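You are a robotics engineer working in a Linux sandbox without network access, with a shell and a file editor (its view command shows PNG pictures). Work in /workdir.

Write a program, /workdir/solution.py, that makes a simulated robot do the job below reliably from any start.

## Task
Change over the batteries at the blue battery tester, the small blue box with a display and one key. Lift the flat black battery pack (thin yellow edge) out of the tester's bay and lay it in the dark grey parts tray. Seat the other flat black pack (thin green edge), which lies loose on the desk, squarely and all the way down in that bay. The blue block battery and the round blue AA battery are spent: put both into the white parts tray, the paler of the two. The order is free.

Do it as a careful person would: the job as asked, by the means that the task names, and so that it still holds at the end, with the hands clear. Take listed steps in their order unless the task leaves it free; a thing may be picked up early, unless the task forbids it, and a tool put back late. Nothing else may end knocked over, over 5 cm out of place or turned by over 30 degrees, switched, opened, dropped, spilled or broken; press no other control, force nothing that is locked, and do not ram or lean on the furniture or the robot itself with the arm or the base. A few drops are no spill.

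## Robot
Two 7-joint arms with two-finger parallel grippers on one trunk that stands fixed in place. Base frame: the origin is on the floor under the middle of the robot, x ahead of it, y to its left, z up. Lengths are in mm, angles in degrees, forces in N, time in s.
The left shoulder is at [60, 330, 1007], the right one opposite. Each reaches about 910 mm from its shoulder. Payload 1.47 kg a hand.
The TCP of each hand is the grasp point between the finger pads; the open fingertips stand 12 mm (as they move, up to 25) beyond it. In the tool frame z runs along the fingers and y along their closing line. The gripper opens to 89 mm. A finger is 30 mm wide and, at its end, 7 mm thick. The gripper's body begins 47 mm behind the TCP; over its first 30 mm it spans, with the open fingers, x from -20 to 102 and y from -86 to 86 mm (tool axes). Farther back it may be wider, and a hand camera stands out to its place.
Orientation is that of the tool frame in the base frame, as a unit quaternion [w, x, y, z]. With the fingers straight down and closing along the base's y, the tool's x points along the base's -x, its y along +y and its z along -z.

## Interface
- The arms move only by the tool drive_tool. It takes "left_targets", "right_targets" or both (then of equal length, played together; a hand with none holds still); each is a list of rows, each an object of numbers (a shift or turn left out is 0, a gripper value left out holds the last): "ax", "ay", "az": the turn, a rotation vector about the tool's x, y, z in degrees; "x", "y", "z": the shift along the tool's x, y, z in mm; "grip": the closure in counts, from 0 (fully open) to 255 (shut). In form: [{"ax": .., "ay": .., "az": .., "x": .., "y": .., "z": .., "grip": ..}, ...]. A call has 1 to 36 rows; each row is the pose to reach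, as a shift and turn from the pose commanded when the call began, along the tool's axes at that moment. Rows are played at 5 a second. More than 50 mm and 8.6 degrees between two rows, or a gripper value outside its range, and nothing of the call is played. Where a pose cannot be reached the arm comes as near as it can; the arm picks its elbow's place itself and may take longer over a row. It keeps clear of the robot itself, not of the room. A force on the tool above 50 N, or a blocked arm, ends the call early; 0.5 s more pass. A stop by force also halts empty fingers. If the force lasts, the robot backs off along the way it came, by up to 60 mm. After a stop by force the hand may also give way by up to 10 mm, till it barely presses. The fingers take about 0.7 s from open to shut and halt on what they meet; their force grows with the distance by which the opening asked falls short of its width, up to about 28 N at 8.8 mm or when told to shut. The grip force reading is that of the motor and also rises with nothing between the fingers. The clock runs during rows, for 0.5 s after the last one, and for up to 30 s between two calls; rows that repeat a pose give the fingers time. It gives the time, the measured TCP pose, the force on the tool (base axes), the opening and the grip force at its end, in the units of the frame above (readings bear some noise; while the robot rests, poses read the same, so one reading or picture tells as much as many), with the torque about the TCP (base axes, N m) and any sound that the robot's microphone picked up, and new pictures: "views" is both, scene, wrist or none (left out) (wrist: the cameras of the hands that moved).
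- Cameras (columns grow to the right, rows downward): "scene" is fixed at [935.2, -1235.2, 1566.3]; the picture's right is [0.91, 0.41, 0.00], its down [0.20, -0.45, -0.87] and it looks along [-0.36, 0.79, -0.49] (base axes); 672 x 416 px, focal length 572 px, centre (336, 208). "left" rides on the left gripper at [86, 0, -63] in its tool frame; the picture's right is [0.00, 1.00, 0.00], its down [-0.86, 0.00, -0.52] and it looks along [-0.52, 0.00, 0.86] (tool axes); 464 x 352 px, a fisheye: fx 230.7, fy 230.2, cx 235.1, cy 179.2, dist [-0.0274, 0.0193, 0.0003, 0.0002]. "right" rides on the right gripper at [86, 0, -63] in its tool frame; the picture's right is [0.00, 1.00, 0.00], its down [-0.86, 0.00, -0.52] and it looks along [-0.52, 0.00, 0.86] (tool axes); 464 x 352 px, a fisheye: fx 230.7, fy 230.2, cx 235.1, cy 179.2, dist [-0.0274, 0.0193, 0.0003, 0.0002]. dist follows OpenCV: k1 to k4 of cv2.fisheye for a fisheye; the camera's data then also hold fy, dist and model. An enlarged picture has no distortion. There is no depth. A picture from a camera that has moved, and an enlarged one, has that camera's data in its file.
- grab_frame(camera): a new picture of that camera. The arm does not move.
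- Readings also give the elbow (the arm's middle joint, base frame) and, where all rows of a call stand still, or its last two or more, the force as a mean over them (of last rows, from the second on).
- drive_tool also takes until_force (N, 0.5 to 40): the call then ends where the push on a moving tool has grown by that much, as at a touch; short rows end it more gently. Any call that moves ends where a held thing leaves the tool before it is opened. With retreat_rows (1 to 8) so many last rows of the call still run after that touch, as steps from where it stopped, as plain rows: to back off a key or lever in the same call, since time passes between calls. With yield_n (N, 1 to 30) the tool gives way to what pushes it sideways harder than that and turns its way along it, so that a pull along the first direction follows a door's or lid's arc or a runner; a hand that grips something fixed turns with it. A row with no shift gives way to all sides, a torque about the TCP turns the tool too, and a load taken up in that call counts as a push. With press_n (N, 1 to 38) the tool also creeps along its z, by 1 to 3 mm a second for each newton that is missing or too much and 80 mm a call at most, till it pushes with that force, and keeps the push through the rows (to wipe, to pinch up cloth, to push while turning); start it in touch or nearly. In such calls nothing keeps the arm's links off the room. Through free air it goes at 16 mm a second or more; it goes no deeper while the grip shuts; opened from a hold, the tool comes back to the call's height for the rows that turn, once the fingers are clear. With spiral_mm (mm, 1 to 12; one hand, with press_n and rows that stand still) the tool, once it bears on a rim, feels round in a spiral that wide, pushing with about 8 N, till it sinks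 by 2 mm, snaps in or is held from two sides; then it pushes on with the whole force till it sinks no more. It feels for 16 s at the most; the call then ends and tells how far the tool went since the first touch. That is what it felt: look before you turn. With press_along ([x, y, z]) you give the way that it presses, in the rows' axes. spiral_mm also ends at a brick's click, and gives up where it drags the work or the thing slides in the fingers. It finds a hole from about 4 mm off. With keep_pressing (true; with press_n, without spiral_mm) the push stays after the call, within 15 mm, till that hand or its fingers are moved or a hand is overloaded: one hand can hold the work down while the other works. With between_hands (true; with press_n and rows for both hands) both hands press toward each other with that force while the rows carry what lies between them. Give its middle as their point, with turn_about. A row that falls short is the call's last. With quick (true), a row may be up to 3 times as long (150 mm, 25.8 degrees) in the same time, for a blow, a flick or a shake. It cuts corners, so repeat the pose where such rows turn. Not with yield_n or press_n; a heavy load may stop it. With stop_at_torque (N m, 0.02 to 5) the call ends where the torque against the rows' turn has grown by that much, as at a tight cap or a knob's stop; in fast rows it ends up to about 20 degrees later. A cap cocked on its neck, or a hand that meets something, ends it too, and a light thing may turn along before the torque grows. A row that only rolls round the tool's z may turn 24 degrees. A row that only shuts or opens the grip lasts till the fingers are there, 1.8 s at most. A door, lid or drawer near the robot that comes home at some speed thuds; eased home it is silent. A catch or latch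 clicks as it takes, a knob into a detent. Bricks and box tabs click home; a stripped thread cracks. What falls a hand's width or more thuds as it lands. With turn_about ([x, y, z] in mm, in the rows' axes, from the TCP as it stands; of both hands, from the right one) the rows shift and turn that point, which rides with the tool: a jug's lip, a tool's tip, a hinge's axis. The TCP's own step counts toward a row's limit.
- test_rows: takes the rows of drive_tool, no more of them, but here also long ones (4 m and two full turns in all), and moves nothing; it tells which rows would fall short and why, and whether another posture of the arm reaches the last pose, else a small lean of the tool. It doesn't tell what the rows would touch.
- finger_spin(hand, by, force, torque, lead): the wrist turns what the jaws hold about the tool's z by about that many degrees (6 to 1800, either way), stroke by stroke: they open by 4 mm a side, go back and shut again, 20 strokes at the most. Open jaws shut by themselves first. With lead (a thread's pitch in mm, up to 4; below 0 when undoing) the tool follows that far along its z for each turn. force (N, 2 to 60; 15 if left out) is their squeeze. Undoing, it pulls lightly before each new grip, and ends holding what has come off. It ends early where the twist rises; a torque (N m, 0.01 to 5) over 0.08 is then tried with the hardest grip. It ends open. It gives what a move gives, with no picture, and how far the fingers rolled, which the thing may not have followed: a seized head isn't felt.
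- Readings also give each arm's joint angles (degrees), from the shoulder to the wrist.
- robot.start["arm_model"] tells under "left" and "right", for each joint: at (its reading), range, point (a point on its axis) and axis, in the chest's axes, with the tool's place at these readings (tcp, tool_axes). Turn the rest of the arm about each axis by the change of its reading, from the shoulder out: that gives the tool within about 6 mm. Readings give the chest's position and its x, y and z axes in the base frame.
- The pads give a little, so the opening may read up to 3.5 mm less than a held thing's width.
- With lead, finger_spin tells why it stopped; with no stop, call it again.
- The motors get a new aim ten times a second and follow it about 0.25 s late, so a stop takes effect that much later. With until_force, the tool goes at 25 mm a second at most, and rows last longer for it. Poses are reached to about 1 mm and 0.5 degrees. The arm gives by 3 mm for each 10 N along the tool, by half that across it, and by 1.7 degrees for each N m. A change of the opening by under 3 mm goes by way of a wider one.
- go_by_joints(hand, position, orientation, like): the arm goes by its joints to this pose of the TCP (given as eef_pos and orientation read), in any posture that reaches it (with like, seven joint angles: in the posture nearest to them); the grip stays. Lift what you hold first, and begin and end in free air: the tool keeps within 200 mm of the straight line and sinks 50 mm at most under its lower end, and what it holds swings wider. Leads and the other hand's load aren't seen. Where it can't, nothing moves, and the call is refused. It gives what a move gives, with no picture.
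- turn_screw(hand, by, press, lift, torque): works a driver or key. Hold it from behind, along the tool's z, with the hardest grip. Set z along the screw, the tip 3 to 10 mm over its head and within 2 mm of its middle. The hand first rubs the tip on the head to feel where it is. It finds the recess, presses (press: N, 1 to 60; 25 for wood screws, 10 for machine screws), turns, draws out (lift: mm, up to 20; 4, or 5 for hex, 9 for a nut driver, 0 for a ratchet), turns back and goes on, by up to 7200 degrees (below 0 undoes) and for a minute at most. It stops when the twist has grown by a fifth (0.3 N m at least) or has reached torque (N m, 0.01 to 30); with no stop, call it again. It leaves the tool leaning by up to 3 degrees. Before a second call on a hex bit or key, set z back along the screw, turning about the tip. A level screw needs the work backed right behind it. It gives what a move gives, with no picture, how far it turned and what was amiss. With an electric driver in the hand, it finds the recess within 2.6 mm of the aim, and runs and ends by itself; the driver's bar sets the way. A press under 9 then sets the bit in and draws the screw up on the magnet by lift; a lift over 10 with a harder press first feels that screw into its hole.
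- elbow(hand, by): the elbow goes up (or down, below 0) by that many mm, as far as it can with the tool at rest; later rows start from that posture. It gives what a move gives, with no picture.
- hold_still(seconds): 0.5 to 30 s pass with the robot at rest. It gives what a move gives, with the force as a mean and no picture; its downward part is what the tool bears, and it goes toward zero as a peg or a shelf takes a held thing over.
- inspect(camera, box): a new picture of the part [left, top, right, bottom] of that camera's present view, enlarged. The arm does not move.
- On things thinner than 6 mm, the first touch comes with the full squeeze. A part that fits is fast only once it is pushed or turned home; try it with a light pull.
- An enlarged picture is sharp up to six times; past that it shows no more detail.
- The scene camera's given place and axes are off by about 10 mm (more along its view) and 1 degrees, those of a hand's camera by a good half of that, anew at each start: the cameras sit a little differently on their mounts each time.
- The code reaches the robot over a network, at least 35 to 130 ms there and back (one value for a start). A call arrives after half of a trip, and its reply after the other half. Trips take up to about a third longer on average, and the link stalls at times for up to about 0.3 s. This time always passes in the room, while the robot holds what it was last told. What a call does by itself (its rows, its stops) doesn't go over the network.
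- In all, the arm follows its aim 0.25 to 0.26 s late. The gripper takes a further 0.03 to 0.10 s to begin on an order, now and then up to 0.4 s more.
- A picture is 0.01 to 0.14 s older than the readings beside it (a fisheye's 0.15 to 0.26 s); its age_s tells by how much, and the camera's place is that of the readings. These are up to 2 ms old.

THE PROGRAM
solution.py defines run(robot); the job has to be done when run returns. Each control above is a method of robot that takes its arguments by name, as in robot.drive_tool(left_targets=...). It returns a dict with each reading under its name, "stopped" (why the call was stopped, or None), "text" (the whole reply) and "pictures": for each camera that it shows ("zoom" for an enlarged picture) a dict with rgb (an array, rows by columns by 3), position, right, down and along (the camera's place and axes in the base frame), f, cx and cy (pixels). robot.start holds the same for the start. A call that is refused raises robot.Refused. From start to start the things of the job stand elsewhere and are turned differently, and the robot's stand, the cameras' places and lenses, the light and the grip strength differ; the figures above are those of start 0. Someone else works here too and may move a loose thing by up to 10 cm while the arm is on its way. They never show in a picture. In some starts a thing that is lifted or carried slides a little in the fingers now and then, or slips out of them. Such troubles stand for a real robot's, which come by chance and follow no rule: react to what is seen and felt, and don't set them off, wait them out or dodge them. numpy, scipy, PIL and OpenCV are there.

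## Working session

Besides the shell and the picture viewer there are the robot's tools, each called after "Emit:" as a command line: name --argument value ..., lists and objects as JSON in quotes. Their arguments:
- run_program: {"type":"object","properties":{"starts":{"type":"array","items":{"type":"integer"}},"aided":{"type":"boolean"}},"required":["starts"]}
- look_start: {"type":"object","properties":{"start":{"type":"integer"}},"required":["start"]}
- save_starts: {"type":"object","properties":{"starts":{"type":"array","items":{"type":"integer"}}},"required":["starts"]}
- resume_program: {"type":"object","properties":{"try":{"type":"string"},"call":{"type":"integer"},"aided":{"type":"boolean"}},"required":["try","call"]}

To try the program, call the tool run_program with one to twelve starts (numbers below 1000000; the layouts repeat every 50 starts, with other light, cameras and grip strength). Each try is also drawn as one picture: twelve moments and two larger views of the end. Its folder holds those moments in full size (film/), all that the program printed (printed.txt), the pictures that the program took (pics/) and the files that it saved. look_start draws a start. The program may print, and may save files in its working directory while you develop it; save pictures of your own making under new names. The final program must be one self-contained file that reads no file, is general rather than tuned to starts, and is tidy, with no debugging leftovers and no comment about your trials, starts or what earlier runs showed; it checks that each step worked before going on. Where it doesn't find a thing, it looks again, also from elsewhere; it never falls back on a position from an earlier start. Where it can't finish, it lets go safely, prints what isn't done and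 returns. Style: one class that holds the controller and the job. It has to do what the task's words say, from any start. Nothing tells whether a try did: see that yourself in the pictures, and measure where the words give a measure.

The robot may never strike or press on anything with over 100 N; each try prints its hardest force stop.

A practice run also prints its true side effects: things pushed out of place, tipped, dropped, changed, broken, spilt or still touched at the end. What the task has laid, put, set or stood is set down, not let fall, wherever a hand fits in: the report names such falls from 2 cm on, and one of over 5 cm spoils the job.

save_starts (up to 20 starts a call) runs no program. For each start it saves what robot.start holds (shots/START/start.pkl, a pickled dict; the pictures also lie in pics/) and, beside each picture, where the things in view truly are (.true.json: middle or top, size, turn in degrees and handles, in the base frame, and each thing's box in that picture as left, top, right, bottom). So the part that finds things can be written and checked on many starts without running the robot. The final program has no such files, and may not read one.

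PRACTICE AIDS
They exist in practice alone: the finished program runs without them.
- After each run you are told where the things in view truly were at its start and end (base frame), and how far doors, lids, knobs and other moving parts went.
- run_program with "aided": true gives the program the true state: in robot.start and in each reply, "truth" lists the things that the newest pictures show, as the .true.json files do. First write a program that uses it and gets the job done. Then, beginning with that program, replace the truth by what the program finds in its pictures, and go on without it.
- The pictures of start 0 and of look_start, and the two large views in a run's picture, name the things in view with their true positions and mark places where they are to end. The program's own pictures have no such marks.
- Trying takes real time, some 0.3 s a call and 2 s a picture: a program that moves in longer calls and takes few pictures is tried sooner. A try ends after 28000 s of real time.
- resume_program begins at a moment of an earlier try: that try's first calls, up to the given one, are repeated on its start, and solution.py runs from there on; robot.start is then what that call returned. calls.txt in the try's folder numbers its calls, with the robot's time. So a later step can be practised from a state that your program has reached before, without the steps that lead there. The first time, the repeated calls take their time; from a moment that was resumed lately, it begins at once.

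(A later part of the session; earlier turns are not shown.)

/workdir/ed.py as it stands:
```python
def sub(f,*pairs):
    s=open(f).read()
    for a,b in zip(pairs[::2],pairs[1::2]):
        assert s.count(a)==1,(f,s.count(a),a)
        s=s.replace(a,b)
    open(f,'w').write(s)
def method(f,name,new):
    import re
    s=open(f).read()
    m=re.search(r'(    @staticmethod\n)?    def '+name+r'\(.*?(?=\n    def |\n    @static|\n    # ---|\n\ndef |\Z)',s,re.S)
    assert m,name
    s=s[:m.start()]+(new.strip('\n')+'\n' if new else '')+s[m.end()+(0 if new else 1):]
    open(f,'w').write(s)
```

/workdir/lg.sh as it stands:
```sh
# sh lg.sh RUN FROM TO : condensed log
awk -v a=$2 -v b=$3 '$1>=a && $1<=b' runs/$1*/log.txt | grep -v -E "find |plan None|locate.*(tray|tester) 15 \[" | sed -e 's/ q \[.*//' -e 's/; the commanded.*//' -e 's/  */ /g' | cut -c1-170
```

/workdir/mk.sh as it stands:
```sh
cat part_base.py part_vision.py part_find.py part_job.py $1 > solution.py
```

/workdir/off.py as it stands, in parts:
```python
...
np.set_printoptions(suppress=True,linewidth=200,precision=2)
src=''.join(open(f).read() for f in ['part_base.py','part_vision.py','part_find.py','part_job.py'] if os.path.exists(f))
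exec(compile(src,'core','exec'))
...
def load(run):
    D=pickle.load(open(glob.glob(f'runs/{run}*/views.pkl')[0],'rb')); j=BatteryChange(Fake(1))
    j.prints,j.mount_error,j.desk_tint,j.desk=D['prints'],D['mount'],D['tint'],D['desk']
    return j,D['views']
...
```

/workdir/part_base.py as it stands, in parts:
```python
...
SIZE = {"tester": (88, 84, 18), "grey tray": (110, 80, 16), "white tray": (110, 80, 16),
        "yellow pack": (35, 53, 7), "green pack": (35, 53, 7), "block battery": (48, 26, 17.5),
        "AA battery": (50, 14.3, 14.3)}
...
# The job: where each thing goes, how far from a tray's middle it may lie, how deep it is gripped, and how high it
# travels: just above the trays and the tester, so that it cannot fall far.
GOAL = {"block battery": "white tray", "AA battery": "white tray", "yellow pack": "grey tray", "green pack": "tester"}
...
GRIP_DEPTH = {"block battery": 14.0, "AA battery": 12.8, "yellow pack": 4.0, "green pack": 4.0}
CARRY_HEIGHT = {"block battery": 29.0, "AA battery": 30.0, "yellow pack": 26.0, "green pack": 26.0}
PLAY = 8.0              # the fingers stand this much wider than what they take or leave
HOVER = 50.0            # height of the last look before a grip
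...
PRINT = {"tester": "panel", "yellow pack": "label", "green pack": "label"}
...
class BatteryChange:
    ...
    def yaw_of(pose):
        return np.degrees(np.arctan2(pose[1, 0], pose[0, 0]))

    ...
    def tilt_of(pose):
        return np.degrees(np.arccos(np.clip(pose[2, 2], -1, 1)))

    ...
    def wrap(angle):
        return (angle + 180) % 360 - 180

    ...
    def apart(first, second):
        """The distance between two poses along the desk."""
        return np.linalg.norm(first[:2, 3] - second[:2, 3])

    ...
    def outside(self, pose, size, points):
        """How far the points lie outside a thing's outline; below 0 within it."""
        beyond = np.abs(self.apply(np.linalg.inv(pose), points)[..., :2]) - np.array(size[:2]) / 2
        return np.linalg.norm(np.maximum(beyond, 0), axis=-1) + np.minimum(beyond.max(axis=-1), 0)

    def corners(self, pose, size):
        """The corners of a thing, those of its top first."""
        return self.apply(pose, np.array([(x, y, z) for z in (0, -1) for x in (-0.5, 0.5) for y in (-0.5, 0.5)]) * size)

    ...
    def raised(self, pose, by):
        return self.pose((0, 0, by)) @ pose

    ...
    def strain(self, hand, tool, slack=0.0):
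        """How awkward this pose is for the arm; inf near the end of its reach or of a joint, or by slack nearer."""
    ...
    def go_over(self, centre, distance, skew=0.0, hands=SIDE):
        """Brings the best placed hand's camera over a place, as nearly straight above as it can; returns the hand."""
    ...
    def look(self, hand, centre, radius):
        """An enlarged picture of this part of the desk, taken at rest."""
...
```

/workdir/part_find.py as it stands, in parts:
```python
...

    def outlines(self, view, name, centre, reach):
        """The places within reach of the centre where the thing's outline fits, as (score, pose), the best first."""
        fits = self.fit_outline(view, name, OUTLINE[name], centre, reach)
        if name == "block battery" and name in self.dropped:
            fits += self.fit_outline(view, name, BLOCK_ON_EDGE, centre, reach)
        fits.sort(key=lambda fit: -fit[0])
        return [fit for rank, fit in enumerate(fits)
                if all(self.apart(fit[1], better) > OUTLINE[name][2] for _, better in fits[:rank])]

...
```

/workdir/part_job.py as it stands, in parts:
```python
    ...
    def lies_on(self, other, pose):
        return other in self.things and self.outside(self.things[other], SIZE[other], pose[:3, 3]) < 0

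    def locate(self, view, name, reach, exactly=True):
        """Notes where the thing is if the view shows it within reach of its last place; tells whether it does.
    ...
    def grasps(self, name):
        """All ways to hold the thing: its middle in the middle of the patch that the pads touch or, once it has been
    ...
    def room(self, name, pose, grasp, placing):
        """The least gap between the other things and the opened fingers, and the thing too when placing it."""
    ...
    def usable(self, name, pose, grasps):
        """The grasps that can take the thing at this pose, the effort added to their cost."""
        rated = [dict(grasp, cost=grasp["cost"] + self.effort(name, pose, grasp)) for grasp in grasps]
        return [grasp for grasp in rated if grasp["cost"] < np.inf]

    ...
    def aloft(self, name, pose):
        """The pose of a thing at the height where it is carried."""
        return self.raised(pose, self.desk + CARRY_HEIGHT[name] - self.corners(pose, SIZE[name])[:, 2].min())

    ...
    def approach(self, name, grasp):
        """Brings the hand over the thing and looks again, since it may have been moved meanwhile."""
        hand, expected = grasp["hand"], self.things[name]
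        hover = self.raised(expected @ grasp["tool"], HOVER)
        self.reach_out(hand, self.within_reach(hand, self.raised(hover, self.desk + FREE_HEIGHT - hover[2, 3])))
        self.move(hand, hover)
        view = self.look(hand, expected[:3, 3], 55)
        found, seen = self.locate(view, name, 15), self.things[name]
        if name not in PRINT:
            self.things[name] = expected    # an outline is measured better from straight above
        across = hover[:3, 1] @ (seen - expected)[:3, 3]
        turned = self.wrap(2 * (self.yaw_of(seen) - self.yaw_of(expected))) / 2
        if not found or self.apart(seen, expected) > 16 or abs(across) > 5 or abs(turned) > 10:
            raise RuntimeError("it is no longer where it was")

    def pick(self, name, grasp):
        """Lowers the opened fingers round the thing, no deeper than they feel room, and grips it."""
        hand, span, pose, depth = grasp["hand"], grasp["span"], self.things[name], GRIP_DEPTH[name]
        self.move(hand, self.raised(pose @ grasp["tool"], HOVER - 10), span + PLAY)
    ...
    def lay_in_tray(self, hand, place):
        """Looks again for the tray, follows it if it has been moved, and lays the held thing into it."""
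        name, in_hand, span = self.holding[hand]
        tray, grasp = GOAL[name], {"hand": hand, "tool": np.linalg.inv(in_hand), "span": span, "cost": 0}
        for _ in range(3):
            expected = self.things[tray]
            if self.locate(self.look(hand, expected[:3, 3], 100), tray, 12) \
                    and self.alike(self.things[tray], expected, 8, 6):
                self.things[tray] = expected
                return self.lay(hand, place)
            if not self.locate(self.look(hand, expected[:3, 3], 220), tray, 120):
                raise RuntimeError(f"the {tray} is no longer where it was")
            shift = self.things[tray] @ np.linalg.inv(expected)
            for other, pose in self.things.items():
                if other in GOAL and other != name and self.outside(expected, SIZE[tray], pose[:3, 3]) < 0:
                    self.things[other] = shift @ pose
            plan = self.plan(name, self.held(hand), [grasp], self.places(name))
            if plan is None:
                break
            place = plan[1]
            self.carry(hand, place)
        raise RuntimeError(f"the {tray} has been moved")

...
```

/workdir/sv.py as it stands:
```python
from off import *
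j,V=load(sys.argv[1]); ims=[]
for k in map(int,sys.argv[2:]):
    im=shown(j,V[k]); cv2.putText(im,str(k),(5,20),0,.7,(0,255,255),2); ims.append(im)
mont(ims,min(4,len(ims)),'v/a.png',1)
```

```bash
cd /workdir && sh lg.sh 016_start224 120 200 | grep -E "AA|lower" | head -40; echo; sh lg.sh 016_start212 95 300 | grep -E "block battery (20|F|T)|lower|STAGED|plan|raised" | head -50
```

```text
124 164.3 locate #38 l AA battery 15 [720.4 -12.4 764. ] yaw -53.6 tilt 0.0 true [720.0, -12.0, 757.0] yaw -54.0 tilt 0 z [750.0, 764.0] 
125 164.3 locate #39 l AA battery 20 [720. -12.5 764. ] yaw -53.5 tilt 0.0 true [720.0, -12.0, 757.0] yaw -54.0 tilt 0 z [750.0, 764.0] 
125 164.3 is_home AA battery False 
125 164.3 transfer AA battery
129 168.4 locate #40 l AA battery 15 [718.9 -10.5 764. ] yaw -53.3 tilt 0.0 true [720.0, -12.0, 757.0] yaw -54.0 tilt 0 z [750.0, 764.0] 
129 168.4 pick AA battery
131 174.1 lower 41.5 touched True F [-0.6, -0.7, -0.1] z 777.7 
133 176.8 pick AA battery w 14.3 top 764.0 depth 12.6 F [-0.8, 0.2, 0.2]
136 185.7 STAGED DROP AA battery [691.5 308.8 793.6]
143 195.2 locate #41 l AA battery 15 [684.5 306.9 764. ] yaw -95.5 tilt 0.0 true [687.0, 301.0, 767.0] yaw 77.0 tilt 28 z [749.0, 786.0] 
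147 197.9 locate #43 l AA battery 15 [686. 307.7 764. ] yaw -98.5 tilt 0.0 true [687.0, 301.0, 767.0] yaw 77.0 tilt 28 z [749.0, 786.0] 
148 197.9 locate #44 l AA battery 20 [685.8 307.6 764. ] yaw -99.0 tilt 0.0 true [687.0, 301.0, 767.0] yaw 77.0 tilt 28 z [749.0, 786.0] 
148 197.9 is_home AA battery False 
148 197.9 transfer AA battery
152 203.4 locate #45 l AA battery 15 NO 
156 208.4 locate #46 l AA battery 15 [683.9 303.2 764. ] yaw -95.7 tilt 0.0 true [687.0, 301.0, 767.0] yaw 77.0 tilt 28 z [749.0, 786.0] 
160 211.0 locate #48 l AA battery 15 [686.1 308.3 764. ] yaw -99.0 tilt 0.0 true [687.0, 301.0, 767.0] yaw 77.0 tilt 28 z [749.0, 786.0] 
161 211.0 locate #49 l AA battery 20 [685.8 308.1 764. ] yaw -98.6 tilt 0.0 true [687.0, 301.0, 767.0] yaw 77.0 tilt 28 z [749.0, 786.0] 
161 211.0 is_home AA battery False 
161 211.0 transfer AA battery
165 216.5 locate #50 l AA battery 15 NO 
169 221.5 locate #51 l AA battery 15 [684.2 306.8 764. ] yaw -95.1 tilt 0.0 true [687.0, 301.0, 767.0] yaw 77.0 tilt 28 z [749.0, 786.0] 
173 224.1 locate #53 l AA battery 15 [684.5 297.8 764. ] yaw 81.4 tilt 0.0 true [687.0, 301.0, 767.0] yaw 77.0 tilt 28 z [749.0, 786.0] 
174 224.1 locate #54 l AA battery 20 [685.7 307.6 764. ] yaw -98.8 tilt 0.0 true [687.0, 301.0, 767.0] yaw 77.0 tilt 28 z [749.0, 786.0] 
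174 224.1 is_home AA battery False 
174 224.1 transfer AA battery
178 229.7 locate #55 l AA battery 15 NO 
182 234.6 locate #56 l AA battery 15 [684. 306.7 764. ] yaw -95.4 tilt 0.0 true [687.0, 301.0, 767.0] yaw 77.0 tilt 28 z [749.0, 786.0] 
186 237.2 locate #58 l AA battery 15 [686. 307.6 764. ] yaw -98.4 tilt 0.0 true [687.0, 301.0, 767.0] yaw 77.0 tilt 28 z [749.0, 786.0] 
187 237.2 locate #59 l AA battery 20 [685.9 307.5 764. ] yaw -99.0 tilt 0.0 true [687.0, 301.0, 767.0] yaw 77.0 tilt 28 z [749.0, 786.0] 
187 237.2 is_home AA battery False 
187 237.2 transfer AA battery
191 242.8 locate #60 l AA battery 15 NO 
195 247.7 locate #61 l AA battery 15 [684.3 306.9 764. ] yaw -95.2 tilt 0.0 true [687.0, 301.0, 767.0] yaw 77.0 tilt 28 z [749.0, 786.0] 
199 250.5 locate #63 l AA battery 15 [686. 307.6 764. ] yaw -98.8 tilt 0.0 true [687.0, 301.0, 767.0] yaw 77.0 tilt 28 z [749.0, 786.0] 
200 250.5 locate #64 l AA battery 20 [685.7 307.5 764. ] yaw -98.8 tilt 0.0 true [687.0, 301.0, 767.0] yaw 77.0 tilt 28 z [749.0, 786.0] 
200 250.5 is_home AA battery False 
200 250.5 transfer AA battery

 99 128.8 STAGED DROP block battery [599.7 274.5 795.9]
100 130.5 -> transfer raised RuntimeError('staged drop')
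112 143.3 locate #34 r block battery 20 [594.5 254.3 767.6] yaw -23.7 tilt 0.0 true [593.0, 257.0, 763.0] yaw -14.0 tilt 90 z [750.0, 776.0] 
112 143.3 is_home block battery False 
115 147.3 plan left turn 90 lean 0 -> [597.2 227.2 767.6] yaw -100.0 tilt 0.0 
115 147.3 plan left turn 0 lean 0 -> [612.6 310.1 768.6] yaw -20.2 tilt 0.0 
122 162.7 lower 42.5 touched False F [-0.4, -0.1, 0.9] z 774.3 
127 173.9 lower 33.2 touched True F [0.6, -0.8, 0.4] z 777.1 held [597.6 226.4 767.7] yaw -99.7 tilt 0.2 
139 184.2 locate #40 l block battery 20 [599.3 223.9 767.6] yaw -99.4 tilt 0.0 true [599.0, 226.0, 763.0] yaw -100.0 tilt 90 z [750.0, 776.0] 
139 184.2 is_home block battery False 
139 184.2 plan left turn 0 lean 0 -> [612.8 311.7 768.6] yaw -20.6 tilt 0.0 
145 195.5 lower 41.6 touched False F [0.2, -0.7, 0.5] z 777.1 
152 208.3 lower 32.0 touched True F [-0.2, -0.2, -1.3] z 779.9 held [613.4 311.2 769.1] yaw -20.7 tilt 0.2 
164 218.6 locate #46 l block battery 20 [612.5 311.7 767.6] yaw -19.9 tilt 0.0 true [611.0, 312.0, 765.0] yaw 67.0 tilt 90 z [751.0, 778.0] 
164 218.6 is_home block battery True 
172 223.9 plan left turn 0 lean 0 -> [627.3 350.2 765.4] yaw -20.4 tilt 0.0 
178 233.8 lower 41.0 touched False F [0.1, 0.4, -0.1] z 775.6 
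182 240.8 -> transfer raised RuntimeError('stopped in row 9 (left hand): the held thing left the tool
195 253.3 plan left turn 0 lean 0 -> [627.5 350.4 765.4] yaw -20.5 tilt 0.0 
201 264.5 lower 41.0 touched False F [-0.2, -0.1, 0.1] z 775.7 
206 273.3 STAGED DROP AA battery [631.9 261.9 793.1]
207 275.2 -> transfer raised RuntimeError('staged drop')
220 287.3 plan left turn 0 lean 0 -> [627.5 350.5 765.4] yaw -20.4 tilt 0.0 
226 297.5 lower 40.5 touched False F [0.1, -0.7, -0.4] z 776.1 
233 307.2 lower 32.6 touched True F [1.3, -0.1, 0.6] z 803.0 held [627.6 350.4 790.6] yaw -20.4 tilt 0.2 
233 307.2 -> transfer raised RuntimeError('something is in the way below it')
237 317.2 lower 34.1 touched True F [-0.4, 0.7, -0.3] z 780.9 held [591.7 167.1 768.5] yaw -29.1 tilt 0.0 
249 328.4 plan left turn 0 lean 0 -> [627.3 350.7 765.4] yaw -20.4 tilt 0.0 
255 340.0 lower 42.3 touched False F [0.3, 0.3, 1.1] z 775.3 
262 349.8 lower 34.4 touched True F [0.2, -0.1, 0.1] z 803.0 held [628.1 350.5 790.3] yaw -20.6 tilt 0.4 
262 349.8 -> transfer raised RuntimeError('something is in the way below it')
266 360.5 lower 33.2 touched True F [0.3, -0.2, 0.8] z 777.3 held [589.4 163.3 764.6] yaw -29.9 tilt 0.1 
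278 372.5 plan left turn 0 lean 0 -> [627.3 350.6 765.4] yaw -20.2 tilt 0.0 
284 383.3 lower 41.2 touched False F [0.2, 0.3, 0.3] z 775.6 
291 393.2 lower 33.5 touched True F [0.3, 0.6, 1.0] z 803.0 held [627.6 349.7 790.8] yaw -20.3 tilt 0.2 
291 393.2 -> transfer raised RuntimeError('something is in the way below it')
```

```bash
cd /workdir && python3 sv.py 016_start224 44 45 && cp v/a.png v/b.png; sh lg.sh 016_start212 164 345 | grep -E "locate.*block" | cut -c1-150 | head -30; python3 sv.py 016_start212 46 58 60 && python3 -c "
import cv2,numpy as np
a,b=cv2.imread('v/a.png'),cv2.imread('v/b.png'); h=min(a.shape[0],b.shape[0]); cv2.imwrite('v/a.png',cv2.resize(np.hstack([b[:h],a[:h]]),None,fx=.8,fy=.8,interpolation=cv2.INTER_AREA))"
```

```text
164 218.6 locate #46 l block battery 20 [612.5 311.7 767.6] yaw -19.9 tilt 0.0 true [611.0, 312.0, 765.0] yaw 67.0 tilt 90 z [751.0, 778.0] 
167 221.0 locate #47 l block battery 15 [612.5 311. 767.6] yaw -22.4 tilt 0.0 true [611.0, 312.0, 765.0] yaw 67.0 tilt 90 z [751.0, 778.0] 
188 248.4 locate #52 l block battery 15 [612.6 311.3 767.6] yaw -21.7 tilt 0.0 true [611.0, 312.0, 765.0] yaw 67.0 tilt 90 z [751.0, 778.0] 
213 282.2 locate #57 l block battery 15 [612.7 311.3 767.6] yaw -21.3 tilt 0.0 true [611.0, 312.0, 765.0] yaw 68.0 tilt 90 z [751.0, 778.0] 
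217 284.7 locate #59 l block battery 15 [612.9 312.9 767.6] yaw -20.2 tilt 0.0 true [611.0, 312.0, 765.0] yaw 68.0 tilt 90 z [751.0, 778.0] 
244 325.0 locate #63 l block battery 15 NO 
273 369.1 locate #69 l block battery 15 NO 
299 403.8 locate #75 l block battery 15 NO 
328 449.8 locate #81 l block battery 15 NO 
```

View /workdir/v/a.png

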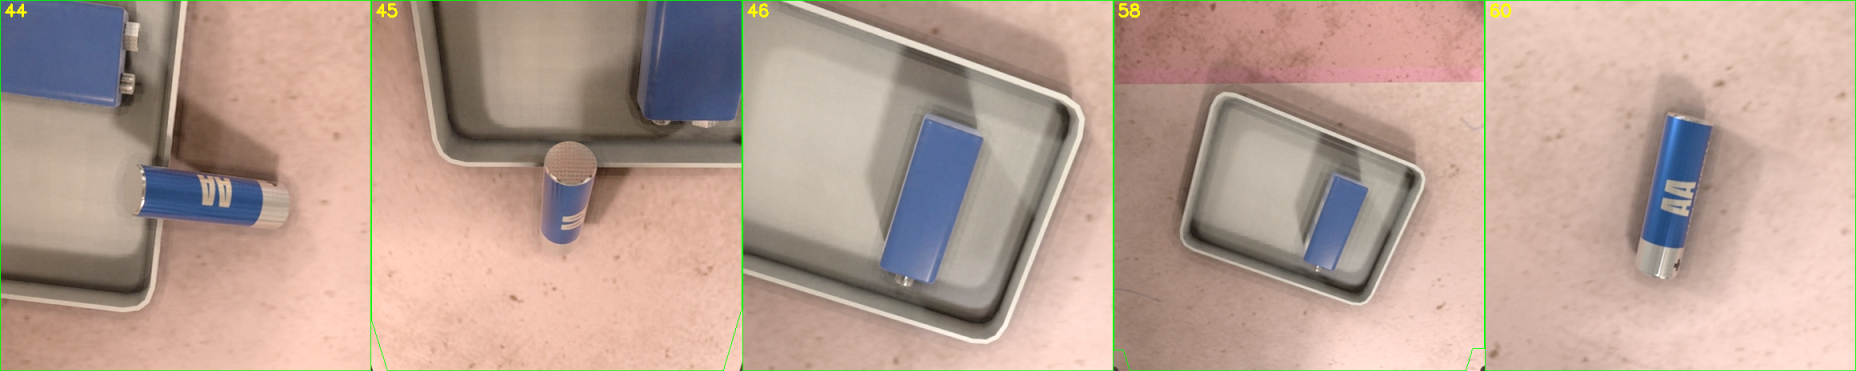

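```bash
cd /workdir && python3 - <<'E'
from ed import *
sub('part_base.py','"AA battery": 30.0, "yellow pack": 26.0','"AA battery": 36.0, "yellow pack": 26.0')
method('part_job.py','examine','''
    def locate_contents(self, view, holder, before):
        """Looks again for the things that lay in a tray or in the tester when it stood at the pose before."""
        held = [holding[0] for holding in self.holding.values() if holding]
        for name, pose in self.things.items():
            if name in GOAL and name not in held and self.outside(before, SIZE[holder], pose[:3, 3]) < 0:
                self.things[name] = self.things[holder] @ np.linalg.inv(before) @ pose
                self.locate(view, name, 60, exactly=False)

    def examine(self, name, skew=0.0):
        """Looks closely at the thing and its neighbours; returns the last view, or None if it is not there."""
        expected = self.things[name]
        hand = self.go_over(expected[:3, 3], 210, skew)
        view = self.look(hand, expected[:3, 3], 170)
        for other, pose in self.things.items():
            if other != name and self.apart(pose, expected) < 120 and (name in GOAL or not self.lies_on(name, pose)):
                self.locate(view, other, 15, exactly=False)
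        if not self.locate(view, name, 15, exactly=False) and not self.locate(view, name, 120, exactly=False):
            return None
        centre = self.things[name][:3, 3]
        if self.apart(self.things[name], expected) > 30:
            hand = self.go_over(centre, 210, skew)
        view = self.look(hand, centre, max(SIZE[name]) / 2 + 28)
        if not self.locate(view, name, 20):
            return None
        if name not in GOAL:
            self.locate_contents(view, name, expected)
        return view
''')
sub('part_job.py',
'''        if name not in PRINT:
            self.things[name] = expected    # an outline is measured better from straight above
        across = hover[:3, 1] @ (seen - expected)[:3, 3]
        turned = self.wrap(2 * (self.yaw_of(seen) - self.yaw_of(expected))) / 2
        if not found or self.apart(seen, expected) > 16 or abs(across) > 5 or abs(turned) > 10:
            raise RuntimeError("it is no longer where it was")
''','''        across = hover[:3, 1] @ (seen - expected)[:3, 3]
        turned = self.wrap(2 * (self.yaw_of(seen) - self.yaw_of(expected))) / 2
        unmoved = found and self.apart(seen, expected) < 16 and abs(across) < 5 and abs(turned) < 10
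        if name not in PRINT or not unmoved:
            self.things[name] = expected                # an outline is measured better from straight above
        if not unmoved and name not in self.dropped:    # what leans on a rim looks different from here
            raise RuntimeError("it is no longer where it was")
''',
'''            if not self.locate(self.look(hand, expected[:3, 3], 220), tray, 120):
                raise RuntimeError(f"the {tray} is no longer where it was")
            shift = self.things[tray] @ np.linalg.inv(expected)
            for other, pose in self.things.items():
                if other in GOAL and other != name and self.outside(expected, SIZE[tray], pose[:3, 3]) < 0:
                    self.things[other] = shift @ pose
''','''            view = self.look(hand, expected[:3, 3], 220)
            if not self.locate(view, tray, 120):
                raise RuntimeError(f"the {tray} is no longer where it was")
            self.locate_contents(view, tray, expected)
''')
E
sh mk.sh "dev_log.py dev_drop.py"; awk 'length>120' part_*.py; cat > sm.py <<'E'
# python3 sm.py RUNPREFIX : final state relative to goals, from the last truth in views.pkl (aided only)
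import sys,glob
for d in sorted(glob.glob(f'runs/{sys.argv[1]}*')): print(d, sorted(__import__('os').listdir(d)))
E
python3 sm.py 016 | head -1
```

```text
runs/016_start201 ['calls.txt', 'film', 'film.png', 'log.txt', 'pics', 'printed.txt', 'solution.py', 'views.pkl']
```

Emit:
run_program --starts '[224,212,230,245]' --aided true

```text
start 224: the program ran to its end; ended at 456 s after 357 calls; force stops 0; side effects: none; picture: runs/017_start224/film.png
truly, at the start (base frame, mm): yellow-edged battery pack middle [832.0, -100.0, 767.0], turned -90.0 degrees; grey parts tray top [692.0, -385.0, 751.0], turned -137.0 degrees; green-edged battery pack middle [613.0, -112.0, 753.0], turned 4.0 degrees; battery tester bay top [832.0, -100.0, 764.0], turned -90.0 degrees; block battery middle [716.0, 200.0, 759.0], turned -90.0 degrees; white parts tray top [711.0, 350.0, 751.0], turned -10.0 degrees; aa battery middle [720.0, -12.0, 757.0], turned -54.0 degrees; parts tray middle [711.0, 350.0, 758.0], turned -10.0 degrees; parts tray middle [692.0, -385.0, 758.0], turned -137.0 degrees
truly, at the end (base frame, mm): yellow-edged battery pack middle [693.0, -386.0, 755.0], turned -125.0 degrees; grey parts tray top [692.0, -385.0, 751.0], turned -137.0 degrees; green-edged battery pack middle [832.0, -101.0, 767.0], turned -91.0 degrees; battery tester bay top [833.0, -102.0, 764.0], turned -90.0 degrees; block battery middle [729.0, 340.0, 760.0], turned -8.0 degrees; white parts tray top [711.0, 351.0, 751.0], turned -9.0 degrees; aa battery middle [698.0, 343.0, 759.0], turned 76.0 degrees; parts tray middle [692.0, -385.0, 758.0], turned -137.0 degrees
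truly, parts that move: test key slides from 0 (shut) to 2 (open) mm: -0 at the start, -0 to -0 on the way, -0 at the end; tweezer leg turns from 0 (shut) to 4 (open) degrees: -0 at the start, -0 to -0 on the way, -0 at the end; swivel cap turns from 0 (shut) to 360 (open) degrees: -0 at the start, -0 to -0 on the way, -0 at the end; thumb stick turns from 0 (shut) to 20 (open) degrees: 0 at the start, 0 to 0 on the way, 0 at the end; top pedestal drawer slides from 0 (shut) to 455 (open) mm: 0 at the start, 0 to 0 on the way, 0 at the end; thumb stick turns from 0 (shut) to 20 (open) degrees: 0 at the start, 0 to 0 on the way, 0 at the end; flex contact pad turns from 0 (shut) to 50 (open) degrees: 2.1 at the start, 2.1 to 2.1 on the way, 2.1 at the end; thumb stick turns from 0 (shut) to 20 (open) degrees: 0 at the start, 0 to 0 on the way, 0 at the end
block battery: staged drop
AA battery: staged drop
yellow pack: stopped in row 9 (right hand): the held thing left the tool; the commanded pose is now the measured one
yellow pack: stopped in row 10 (right hand): the held thing left the tool; the commanded pose is now the measured one
yellow pack: staged drop
green pack: stopped in row 2 (right hand): the held thing left the tool; the commanded pose is now the measured one
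green pack: staged drop
Done: all four batteries are seen in their places.

start 212: the program ran to its end; ended at 632 s after 480 calls; force stops 0; side effects: tray white was pushed out of place; picture: runs/017_start212/film.png
truly, at the start (base frame, mm): yellow-edged battery pack middle [732.0, -100.0, 767.0], turned -90.0 degrees; grey parts tray top [489.0, -399.0, 751.0], turned 57.0 degrees; green-edged battery pack middle [448.0, 16.0, 753.0], turned 105.0 degrees; battery tester bay top [732.0, -100.0, 764.0], turned -90.0 degrees; block battery middle [616.0, 200.0, 759.0], turned -90.0 degrees; white parts tray top [619.0, 329.0, 751.0], turned 70.0 degrees; aa battery middle [633.0, -23.0, 757.0], turned 3.0 degrees; parts tray middle [489.0, -399.0, 758.0], turned 57.0 degrees; test key middle [695.0, -124.0, 768.0], slid to -0.0 (shut 0.0, open 2.0); red circuit board middle [715.0, -320.0, 753.0], turned -90.0 degrees; battery tester middle [720.0, -100.0, 759.0], turned -90.0 degrees; antistatic brush middle [698.0, -424.0, 758.0], turned -82.0 degrees; parts tray middle [619.0, 329.0, 758.0], turned 70.0 degrees; thumb stick middle [726.0, 226.0, 781.0], turned to 0.0 degrees (shut 0.0, open 20.0); pair of tweezers middle [732.0, 51.0, 755.0], turned -134.0 degrees; tweezer leg middle [728.0, 38.0, 755.0], turned to -0.0 degrees (shut 0.0, open 4.0)
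truly, at the end (base frame, mm): yellow-edged battery pack middle [493.0, -392.0, 755.0], turned 67.0 degrees; grey parts tray top [489.0, -398.0, 751.0], turned 57.0 degrees; green-edged battery pack middle [732.0, -101.0, 767.0], turned -91.0 degrees; battery tester bay top [732.0, -101.0, 764.0], turned -90.0 degrees; block battery middle [632.0, 403.0, 765.0], turned 47.0 degrees; white parts tray top [641.0, 420.0, 751.0], turned 68.0 degrees; aa battery middle [647.0, 442.0, 759.0], turned -22.0 degrees; parts tray middle [489.0, -398.0, 758.0], turned 57.0 degrees; parts tray middle [641.0, 420.0, 758.0], turned 68.0 degrees; antistatic brush middle [698.0, -424.0, 758.0], turned -82.0 degrees
truly, parts that move: test key slides from 0 (shut) to 2 (open) mm: -0 at the start, -0 to -0 on the way, -0 at the end; thumb stick turns from 0 (shut) to 20 (open) degrees: 0 at the start, 0 to 0 on the way, 0 at the end; tweezer leg turns from 0 (shut) to 4 (open) degrees: -0 at the start, -0 to -0 on the way, -0 at the end; swivel cap turns from 0 (shut) to 360 (open) degrees: -0 at the start, -0 to -0 on the way, -0 at the end; flex contact pad turns from 0 (shut) to 50 (open) degrees: 2.1 at the start, 2.1 to 2.1 on the way, 2.1 at the end; heat key slides from 0 (shut) to 2 (open) mm: -0 at the start, -0 to -0 on the way, -0 at the end; thumb stick turns from 0 (shut) to 20 (open) degrees: 0 at the start, 0 to 0 on the way, 0 at the end; ribbon cable turns from 0 (shut) to 50 (open) degrees: 0.1 at the start, 0.1 to 0.1 on the way, 0.1 at the end
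block battery: staged drop
block battery: the white tray is no longer where it was
block battery: the fingers have missed it
block battery: stopped in row 1 (left hand): the held thing left the tool; the commanded pose is now the measured one
AA battery: staged drop
yellow pack: staged drop
yellow pack: it is not between the fingers
green pack: stopped in row 14 (right hand): the held thing left the tool; the commanded pose is now the measured one
green pack: staged drop
green pack: stopped in row 5 (right hand): the held thing left the tool; the commanded pose is now the measured one
Done: all four batteries are seen in their places.

start 230: the program ran to its end; ended at 461 s after 369 calls; force stops 0; side effects: none; picture: runs/017_start230/film.png
truly, at the start (base frame, mm): yellow-edged battery pack middle [782.0, -150.0, 767.0], turned -90.0 degrees; grey parts tray top [547.0, -434.0, 751.0], turned 64.0 degrees; green-edged battery pack middle [671.0, -364.0, 753.0], turned 7.0 degrees; battery tester bay top [782.0, -150.0, 764.0], turned -90.0 degrees; block battery middle [666.0, 150.0, 759.0], turned -90.0 degrees; white parts tray top [564.0, 3.0, 751.0], turned -73.0 degrees; aa battery middle [664.0, -64.0, 757.0], turned -29.0 degrees; parts tray middle [564.0, 3.0, 758.0], turned -73.0 degrees; parts tray middle [547.0, -434.0, 758.0], turned 64.0 degrees; pair of tweezers middle [782.0, 1.0, 755.0], turned -134.0 degrees; thumb stick middle [776.0, 177.0, 781.0], turned to 0.0 degrees (shut 0.0, open 20.0); tweezer leg middle [778.0, -11.0, 755.0], turned to -0.0 degrees (shut 0.0, open 4.0); red circuit board middle [765.0, -370.0, 753.0], turned -90.0 degrees; antistatic brush middle [748.0, -474.0, 758.0], turned -82.0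 degrees; ribbon cable middle [804.0, 154.0, 773.0], turned to 0.1 degrees (shut 0.0, open 50.0); test key middle [745.0, -174.0, 768.0], slid to -0.0 (shut 0.0, open 2.0)
truly, at the end (base frame, mm): yellow-edged battery pack middle [548.0, -433.0, 755.0], turned -105.0 degrees; grey parts tray top [547.0, -434.0, 751.0], turned 64.0 degrees; green-edged battery pack middle [783.0, -150.0, 767.0], turned -90.0 degrees; battery tester bay top [783.0, -150.0, 764.0], turned -90.0 degrees; block battery middle [557.0, 22.0, 760.0], turned -74.0 degrees; white parts tray top [564.0, 3.0, 751.0], turned -73.0 degrees; aa battery middle [574.0, -16.0, 759.0], turned 18.0 degrees; parts tray middle [547.0, -434.0, 758.0], turned 64.0 degrees; antistatic brush middle [748.0, -474.0, 758.0], turned -82.0 degrees
truly, parts that move: thumb stick turns from 0 (shut) to 20 (open) degrees: 0 at the start, 0 to 0 on the way, 0 at the end; tweezer leg turns from 0 (shut) to 4 (open) degrees: -0 at the start, -0 to -0 on the way, -0 at the end; ribbon cable turns from 0 (shut) to 50 (open) degrees: 0.1 at the start, 0.1 to 0.1 on the way, 0.1 at the end; test key slides from 0 (shut) to 2 (open) mm: -0 at the start, -0 to -0 on the way, -0 at the end; swivel cap turns from 0 (shut) to 360 (open) degrees: -0 at the start, -0 to -0 on the way, -0 at the end; thumb stick turns from 0 (shut) to 20 (open) degrees: 0 at the start, 0 to 0 on the way, 0 at the end; thumb stick turns from 0 (shut) to 20 (open) degrees: 0 at the start, 0 to 0 on the way, 0 at the end; flex contact pad turns from 0 (shut) to 50 (open) degrees: 2.1 at the start, 2.1 to 2.1 on the way, 2.1 at the end
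block battery: staged drop
AA battery: staged drop
yellow pack: stopped in row 8 (right hand): the held thing left the tool; the commanded pose is now the measured one
yellow pack: staged drop
green pack: staged drop
Done: all four batteries are seen in their places.

start 245: the program ran to its end; ended at 592 s after 492 calls; force stops 0; side effects: none; picture: runs/017_start245/film.png
truly, at the start (base frame, mm): yellow-edged battery pack middle [782.0, -100.0, 767.0], turned -90.0 degrees; grey parts tray top [505.0, -384.0, 751.0], turned -35.0 degrees; green-edged battery pack middle [542.0, -190.0, 753.0], turned -101.0 degrees; battery tester bay top [782.0, -100.0, 764.0], turned -90.0 degrees; block battery middle [666.0, 200.0, 759.0], turned -90.0 degrees; white parts tray top [580.0, 332.0, 751.0], turned 29.0 degrees; aa battery middle [706.0, -32.0, 757.0], turned -178.0 degrees; parts tray middle [505.0, -384.0, 758.0], turned -35.0 degrees; parts tray middle [580.0, 332.0, 758.0], turned 29.0 degrees; thumb stick middle [776.0, 226.0, 781.0], turned to 0.0 degrees (shut 0.0, open 20.0); pair of tweezers middle [782.0, 51.0, 755.0], turned -134.0 degrees; test key middle [745.0, -124.0, 768.0], slid to -0.0 (shut 0.0, open 2.0); tweezer leg middle [778.0, 38.0, 755.0], turned to -0.0 degrees (shut 0.0, open 4.0)
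truly, at the end (base frame, mm): yellow-edged battery pack middle [523.0, -375.0, 755.0], turned 144.0 degrees; grey parts tray top [505.0, -384.0, 751.0], turned -35.0 degrees; green-edged battery pack middle [704.0, -126.0, 753.0], turned -92.0 degrees; battery tester bay top [782.0, -101.0, 764.0], turned -90.0 degrees; block battery middle [599.0, 341.0, 760.0], turned -151.0 degrees; white parts tray top [580.0, 332.0, 751.0], turned 29.0 degrees; aa battery middle [558.0, 322.0, 759.0], turned -61.0 degrees; parts tray middle [505.0, -384.0, 758.0], turned -35.0 degrees; parts tray middle [580.0, 332.0, 758.0], turned 29.0 degrees
truly, parts that move: thumb stick turns from 0 (shut) to 20 (open) degrees: 0 at the start, 0 to 0 on the way, 0 at the end; test key slides from 0 (shut) to 2 (open) mm: -0 at the start, -0 to -0 on the way, -0 at the end; tweezer leg turns from 0 (shut) to 4 (open) degrees: -0 at the start, -0 to -0 on the way, -0 at the end; swivel cap turns from 0 (shut) to 360 (open) degrees: -0 at the start, -0 to -0 on the way, -0 at the end; flex contact pad turns from 0 (shut) to 50 (open) degrees: 2.1 at the start, 2.1 to 2.1 on the way, 2.1 at the end; thumb stick turns from 0 (shut) to 20 (open) degrees: 0 at the start, 0 to 0 on the way, 0 at the end; ribbon loop turns from 0 (shut) to 50 (open) degrees: -0 at the start, -0 to -0 on the way, -0 at the end; thumb stick turns from 0 (shut) to 20 (open) degrees: 0 at the start, 0 to 0 on the way, 0 at the end
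block battery: staged drop
AA battery: staged drop
yellow pack: stopped in row 5 (right hand): the held thing left the tool; the commanded pose is now the measured one
yellow pack: staged drop
green pack: staged drop
green pack: no grip takes it to its place
green pack: no grip takes it to its place
green pack: no grip takes it to its place
green pack: no grip takes it to its place
green pack: no grip takes it to its place
green pack: no grip takes it to its place
green pack: no grip takes it to its place
green pack: no grip takes it to its place
green pack: no grip takes it to its place
green pack: no grip takes it to its place
green pack: no grip takes it to its place
green pack: no grip takes it to its place
green pack: no grip takes it to its place
green pack: no grip takes it to its place
green pack: no grip takes it to its place
green pack: no grip takes it to its place
Not done: the green pack is not seen in the tester.
```

```bash
cd /workdir && sh lg.sh 017_start212 95 175 | cut -c1-160 | head -50; grep -E "^ *(11[5-9]|12[0-9]|13[0-3]) " runs/017_start212/log.txt | grep -E "tray" | cut -c1-170; echo; sh lg.sh 017_start245 300 420 | grep -E "green" | tail -12
```

```text
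 95 121.8 locate #28 l block battery 15 NO 
 95 121.8 locate #28 l block battery 120 [604.2 240.7 768. ] yaw -45.6 tilt 0.0 true [603.0, 243.0, 763.0] yaw 43.0 tilt 90 z [750.0, 776.0] 
 98 124.1 locate #29 l block battery 20 [603.7 241. 768. ] yaw -44.4 tilt 0.0 true [603.0, 243.0, 763.0] yaw 43.0 tilt 90 z [750.0, 776.0] 
 98 124.1 is_home block battery False 
 98 124.1 transfer block battery
 98 124.1 plan left turn 0 lean 0 -> [613.1 311.5 769. ] yaw -20.2 tilt 0.0 
102 128.5 locate #30 l block battery 15 [604.3 241.3 768. ] yaw -45.9 tilt 0.0 true [603.0, 243.0, 763.0] yaw 43.0 tilt 90 z [750.0, 776.0] 
102 128.5 pick block battery
104 134.3 lower 41.5 touched False F [0.6, -0.1, -1.0] z 777.3 
106 137.0 pick block battery w 17.7 top 768.0 depth 14.3 F [-0.1, 0.6, -0.5]
108 140.5 carry w 17.7
110 141.7 locate #31 l white tray 12 NO 
111 141.7 locate #32 l white tray 120 [631.2 374.4 766.5] yaw 67.5 tilt 0.0 true [632.0, 375.0, 751.0] yaw 66.0 tilt None z None 
111 141.7 plan left turn 0 lean 0 -> [624. 356.8 769. ] yaw -22.5 tilt 0.0 
113 144.1 carry w 17.7
115 145.4 locate #33 l white tray 12 NO 
116 145.4 locate #34 l white tray 120 NO 
116 145.4 -> transfer raised RuntimeError('the white tray is no longer where it was')
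116 145.4 recover
118 148.4 carry w 17.7
119 151.5 lower 32.4 touched True F [-0.1, 0.1, 0.2] z 797.1 held [603.4 241.1 786.5] yaw -44.2 tilt 0.0 
125 159.4 locate #35 l white tray 15 NO 
125 159.4 locate #35 l white tray 120 [641.8 418.4 766.5] yaw 67.4 tilt 0.0 true [641.0, 419.0, 751.0] yaw 68.0 tilt None z None 
128 162.4 locate #36 l white tray 20 [641.7 417.9 766.5] yaw 67.5 tilt 0.0 true [641.0, 419.0, 751.0] yaw 68.0 tilt None z None 
132 169.0 locate #37 r block battery 15 [603.1 240.4 768. ] yaw -44.9 tilt 0.0 true [602.0, 243.0, 763.0] yaw -45.0 tilt 90 z [750.0, 776.0] 
133 169.0 locate #38 r block battery 20 [603. 240. 768.] yaw -45.4 tilt 0.0 true [602.0, 243.0, 763.0] yaw -45.0 tilt 90 z [750.0, 776.0] 
133 169.0 is_home block battery False 
133 169.0 transfer block battery
133 169.0 plan left turn 0 lean 0 -> [634.4 400.4 769. ] yaw -22.5 tilt 0.0 
138 177.7 locate #39 l block battery 15 NO 
138 177.7 pick block battery
140 182.9 lower 41.0 touched False F [0.0, 0.1, 0.4] z 777.3 
142 185.8 -> pick raised RuntimeError('the fingers have missed it')
142 185.8 -> transfer raised RuntimeError('the fingers have missed it')
142 185.8 recover
150 194.9 locate #41 l white tray 20 [641.7 418.1 766.5] yaw 67.3 tilt 0.0 true [641.0, 419.0, 751.0] yaw 68.0 tilt None z None 
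154 201.1 locate #42 r block battery 15 NO 
154 201.1 locate #42 r block battery 120 [525.7 230.4 768. ] yaw -53.1 tilt 0.0 true [526.0, 233.0, 763.0] yaw -96.0 tilt 90 z [750.0, 776.0] 
157 203.6 locate #43 r block battery 20 [527.4 230.2 768. ] yaw -43.9 tilt 0.0 true [526.0, 233.0, 763.0] yaw -96.0 tilt 90 z [750.0, 776.0] 
157 203.6 is_home block battery False 
157 203.6 transfer block battery
157 203.6 plan left turn 0 lean 0 -> [634.3 400.6 769. ] yaw -22.7 tilt 0.0 
162 212.9 locate #44 l block battery 15 [527.9 231.6 768. ] yaw -45.0 tilt 0.0 true [526.0, 233.0, 763.0] yaw -96.0 tilt 90 z [750.0, 776.0] 
162 212.9 pick block battery
164 218.2 lower 41.8 touched False F [-0.6, 0.2, -0.4] z 776.8 
166 221.1 pick block battery w 17.5 top 768.0 depth 14.1 F [-0.4, 0.2, 0.9]
168 223.8 STOP stopped in row 1 (left hand): the held thing left the tool
168 223.8 -> transfer raised RuntimeError('stopped in row 1 (left hand): the held thing left the tool
168 223.8 recover
175 231.5 locate #46 l white tray 20 [641.5 418.2 766.5] yaw 67.4 tilt 0.0 true [641.0, 419.0, 751.0] yaw 68.0 tilt None z None 
115  145.4     locate #33 l white tray 12 NO 
116  145.4     locate #34 l white tray 120 NO 
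116  145.4     -> transfer raised RuntimeError('the white tray is no longer where it was')
121  154.6   find white tray
125  159.4     locate #35 l white tray 15 NO 
125  159.4     locate #35 l white tray 120 [641.8 418.4 766.5] yaw 67.4 tilt 0.0 true [641.0, 419.0, 751.0] yaw 68.0 tilt None z None 
128  162.4     locate #36 l white tray 20 [641.7 417.9 766.5] yaw 67.5 tilt 0.0 true [641.0, 419.0, 751.0] yaw 68.0 tilt None z None 

393 502.6 transfer green pack
393 502.6 detour green pack
396 506.2 locate #128 l green pack 15 [ 705.1 -125. 757.4] yaw -4.0 tilt 0.0 true [704.0, -126.0, 753.0] yaw -92.0 tilt 0 z [750.0, 757.0] 
400 510.0 locate #130 l green pack 15 [ 704.3 -126.2 757.2] yaw -2.0 tilt 0.0 true [704.0, -126.0, 753.0] yaw -92.0 tilt 0 z [750.0, 757.0] 
401 510.0 locate #131 l green pack 20 [ 703.8 -126.1 756.9] yaw -1.9 tilt 0.0 true [704.0, -126.0, 753.0] yaw -92.0 tilt 0 z [750.0, 757.0] 
401 510.0 is_home green pack False 
401 510.0 transfer green pack
401 510.0 detour green pack
404 513.6 locate #132 l green pack 15 [ 705.6 -124.5 757.4] yaw 0.1 tilt 0.0 true [704.0, -126.0, 753.0] yaw -92.0 tilt 0 z [750.0, 757.0] 
408 517.4 locate #134 l green pack 15 [ 703.8 -125.9 756.8] yaw -1.9 tilt 0.0 true [704.0, -126.0, 753.0] yaw -92.0 tilt 0 z [750.0, 757.0] 
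409 517.4 locate #135 l green pack 20 [ 703.5 -126. 756.7] yaw -1.9 tilt 0.0 true [704.0, -126.0, 753.0] yaw -92.0 tilt 0 z [750.0, 757.0] 
409 517.4 is_home green pack False 
```

```bash
cd /workdir && python3 sv.py 017_start212 30 31 32 33 34 && grep -E "^ *(10[4-9]|11[0-9]) " runs/017_start212/log.txt | grep -v locate | cut -c1-200
```

```text
104  134.3       lower 41.5 touched False F [0.6, -0.1, -1.0] z 777.3 
106  137.0     pick block battery w 17.7 top 768.0 depth 14.3 F [-0.1, 0.6, -0.5] q [  9.5  31.5   0.5 106.7  -0.6  41.8 -33.9] 
108  140.5     carry w 17.7 q [  6.7  29.2  -4.9 104.9   3.2  46.1 -19.9] 
111  141.7     plan left turn 0 lean 0 -> [624.  356.8 769. ] yaw -22.5 tilt 0.0 
113  144.1     carry w 17.7 q [  2.4  30.9  -5.2 102.2   3.3  47.1 -26.5] 
116  145.4     -> transfer raised RuntimeError('the white tray is no longer where it was')
116  145.4   recover
118  148.4     carry w 17.7 q [  8.8  28.5   1.3 106.3  -1.1  45.3 -33.4] 
119  151.5     lower 32.4 touched True F [-0.1, 0.1, 0.2] z 797.1 held [603.4 241.1 786.5] yaw -44.2 tilt 0.0 
```

View /workdir/v/a.png

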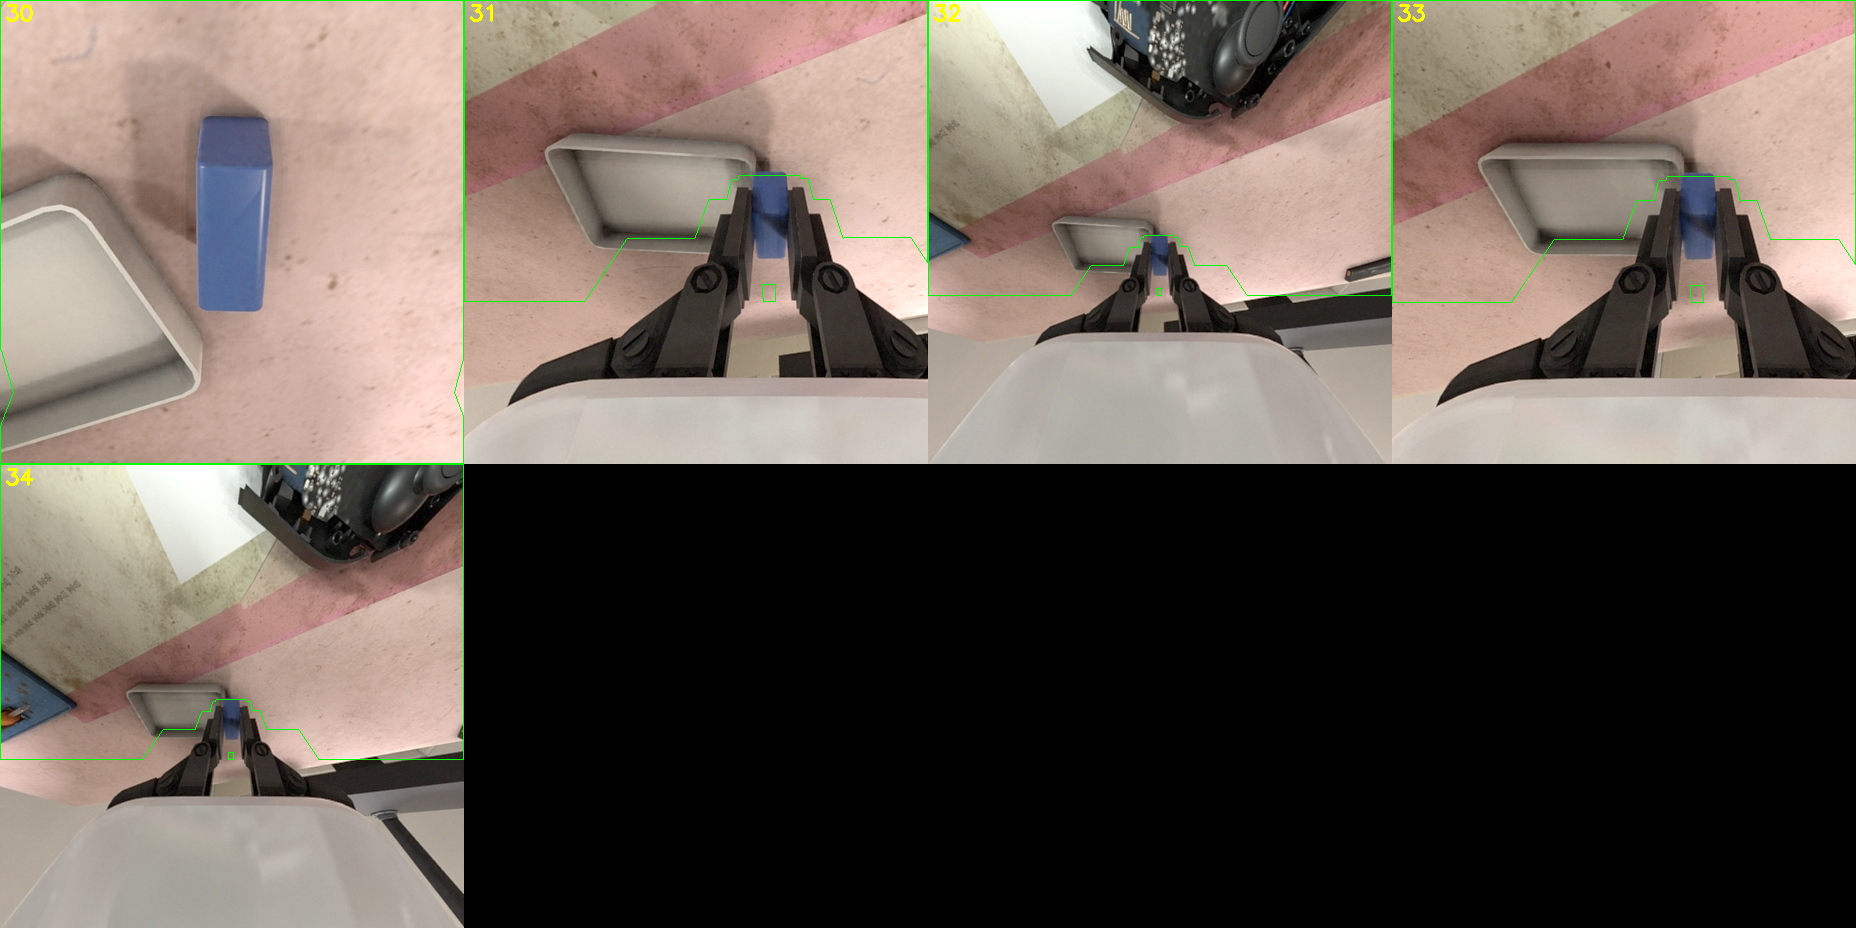

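```bash
cd /workdir && python3 - <<'E'
from ed import *
sub('part_base.py','"block battery": 29.0,','"block battery": 33.0,',
'''# travels: just above the trays and the tester, so that it cannot fall far.''','''# travels: so low that it cannot fall far, yet clear of the trays and the tester should it slide down in the fingers.''')
sub('part_find.py','''        if name == "block battery" and name in self.dropped:
''','''        if self.may_stand_on_edge(name):
''','''    def outlines(self, view, name, centre, reach):''','''    def may_stand_on_edge(self, name):
        return name == "block battery" and name in self.dropped

    def outlines(self, view, name, centre, reach):''')
sub('part_job.py','''        return self.raised(pose, self.desk + CARRY_HEIGHT[name] - self.corners(pose, SIZE[name])[:, 2].min())''',
'''        height = CARRY_HEIGHT[name] + (SIZE[name][1] - SIZE[name][2] if self.may_stand_on_edge(name) else 0)
        return self.raised(pose, self.desk + height - self.corners(pose, SIZE[name])[:, 2].min())''')
E
cat > t12.py <<'E'
from off import *
j,V=load('017_start245'); v=V[131]; j.things=dict(V[132]['things']); j.dropped={'green pack'}
j.robot.start=pickle.load(open('shots/45/start.pkl','rb'))
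n='green pack'
for k,p in j.things.items(): print(k,p[:3,3],round(j.yaw_of(p)))
G=j.grasps(n); U=j.usable(n,j.things[n],G); print(len(G),len(U))
for g in G:
    if g['hand']=='right' and abs(j.yaw_of(g['tool']))<45 and 180-j.tilt_of(g['tool'])<13:
        t=j.things[n]@g['tool']; print(round(180-j.tilt_of(g['tool'])),g['kind'][2],'strain %.1f %.1f room %.1f'%(j.strain('right',t),j.strain('right',j.raised(t,HOVER)),j.room(n,j.things[n],g,False)))
E
python3 t12.py; grep -n "free_spots\|plan " runs/017_start245/log.txt | tail -3;  python3 sv.py 017_start245 130
```

```text
tester [ 770.58 -101.2   768.39] -180
yellow pack [ 523.01 -374.36  758.48] -126
grey tray [ 504.89 -383.73  766.39] 145
white tray [580.14 331.22 766.39] 29
green pack [ 703.79 -126.13  756.91] -2
block battery [600.83 338.39 767.89] -60
AA battery [563.12 311.67 764.69] 115
168 7
0 0 strain 0.0 0.0 room 6.4
0 -1 strain 0.0 0.0 room 17.4
0 1 strain 0.0 0.2 room -4.6
3 0 strain 0.0 0.0 room 6.5
3 -1 strain 0.0 0.0 room 17.5
3 1 strain 0.0 0.0 room -4.5
6 0 strain 0.0 0.0 room 1.1
6 -1 strain 0.0 0.0 room 6.7
6 1 strain 0.0 0.0 room -4.5
9 0 strain 0.0 0.0 room -1.9
12 0 strain 0.3 0.0 room -3.3
481:467  570.4     plan None 
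496:475  576.3     plan None 
511:483  582.2     plan None 
```

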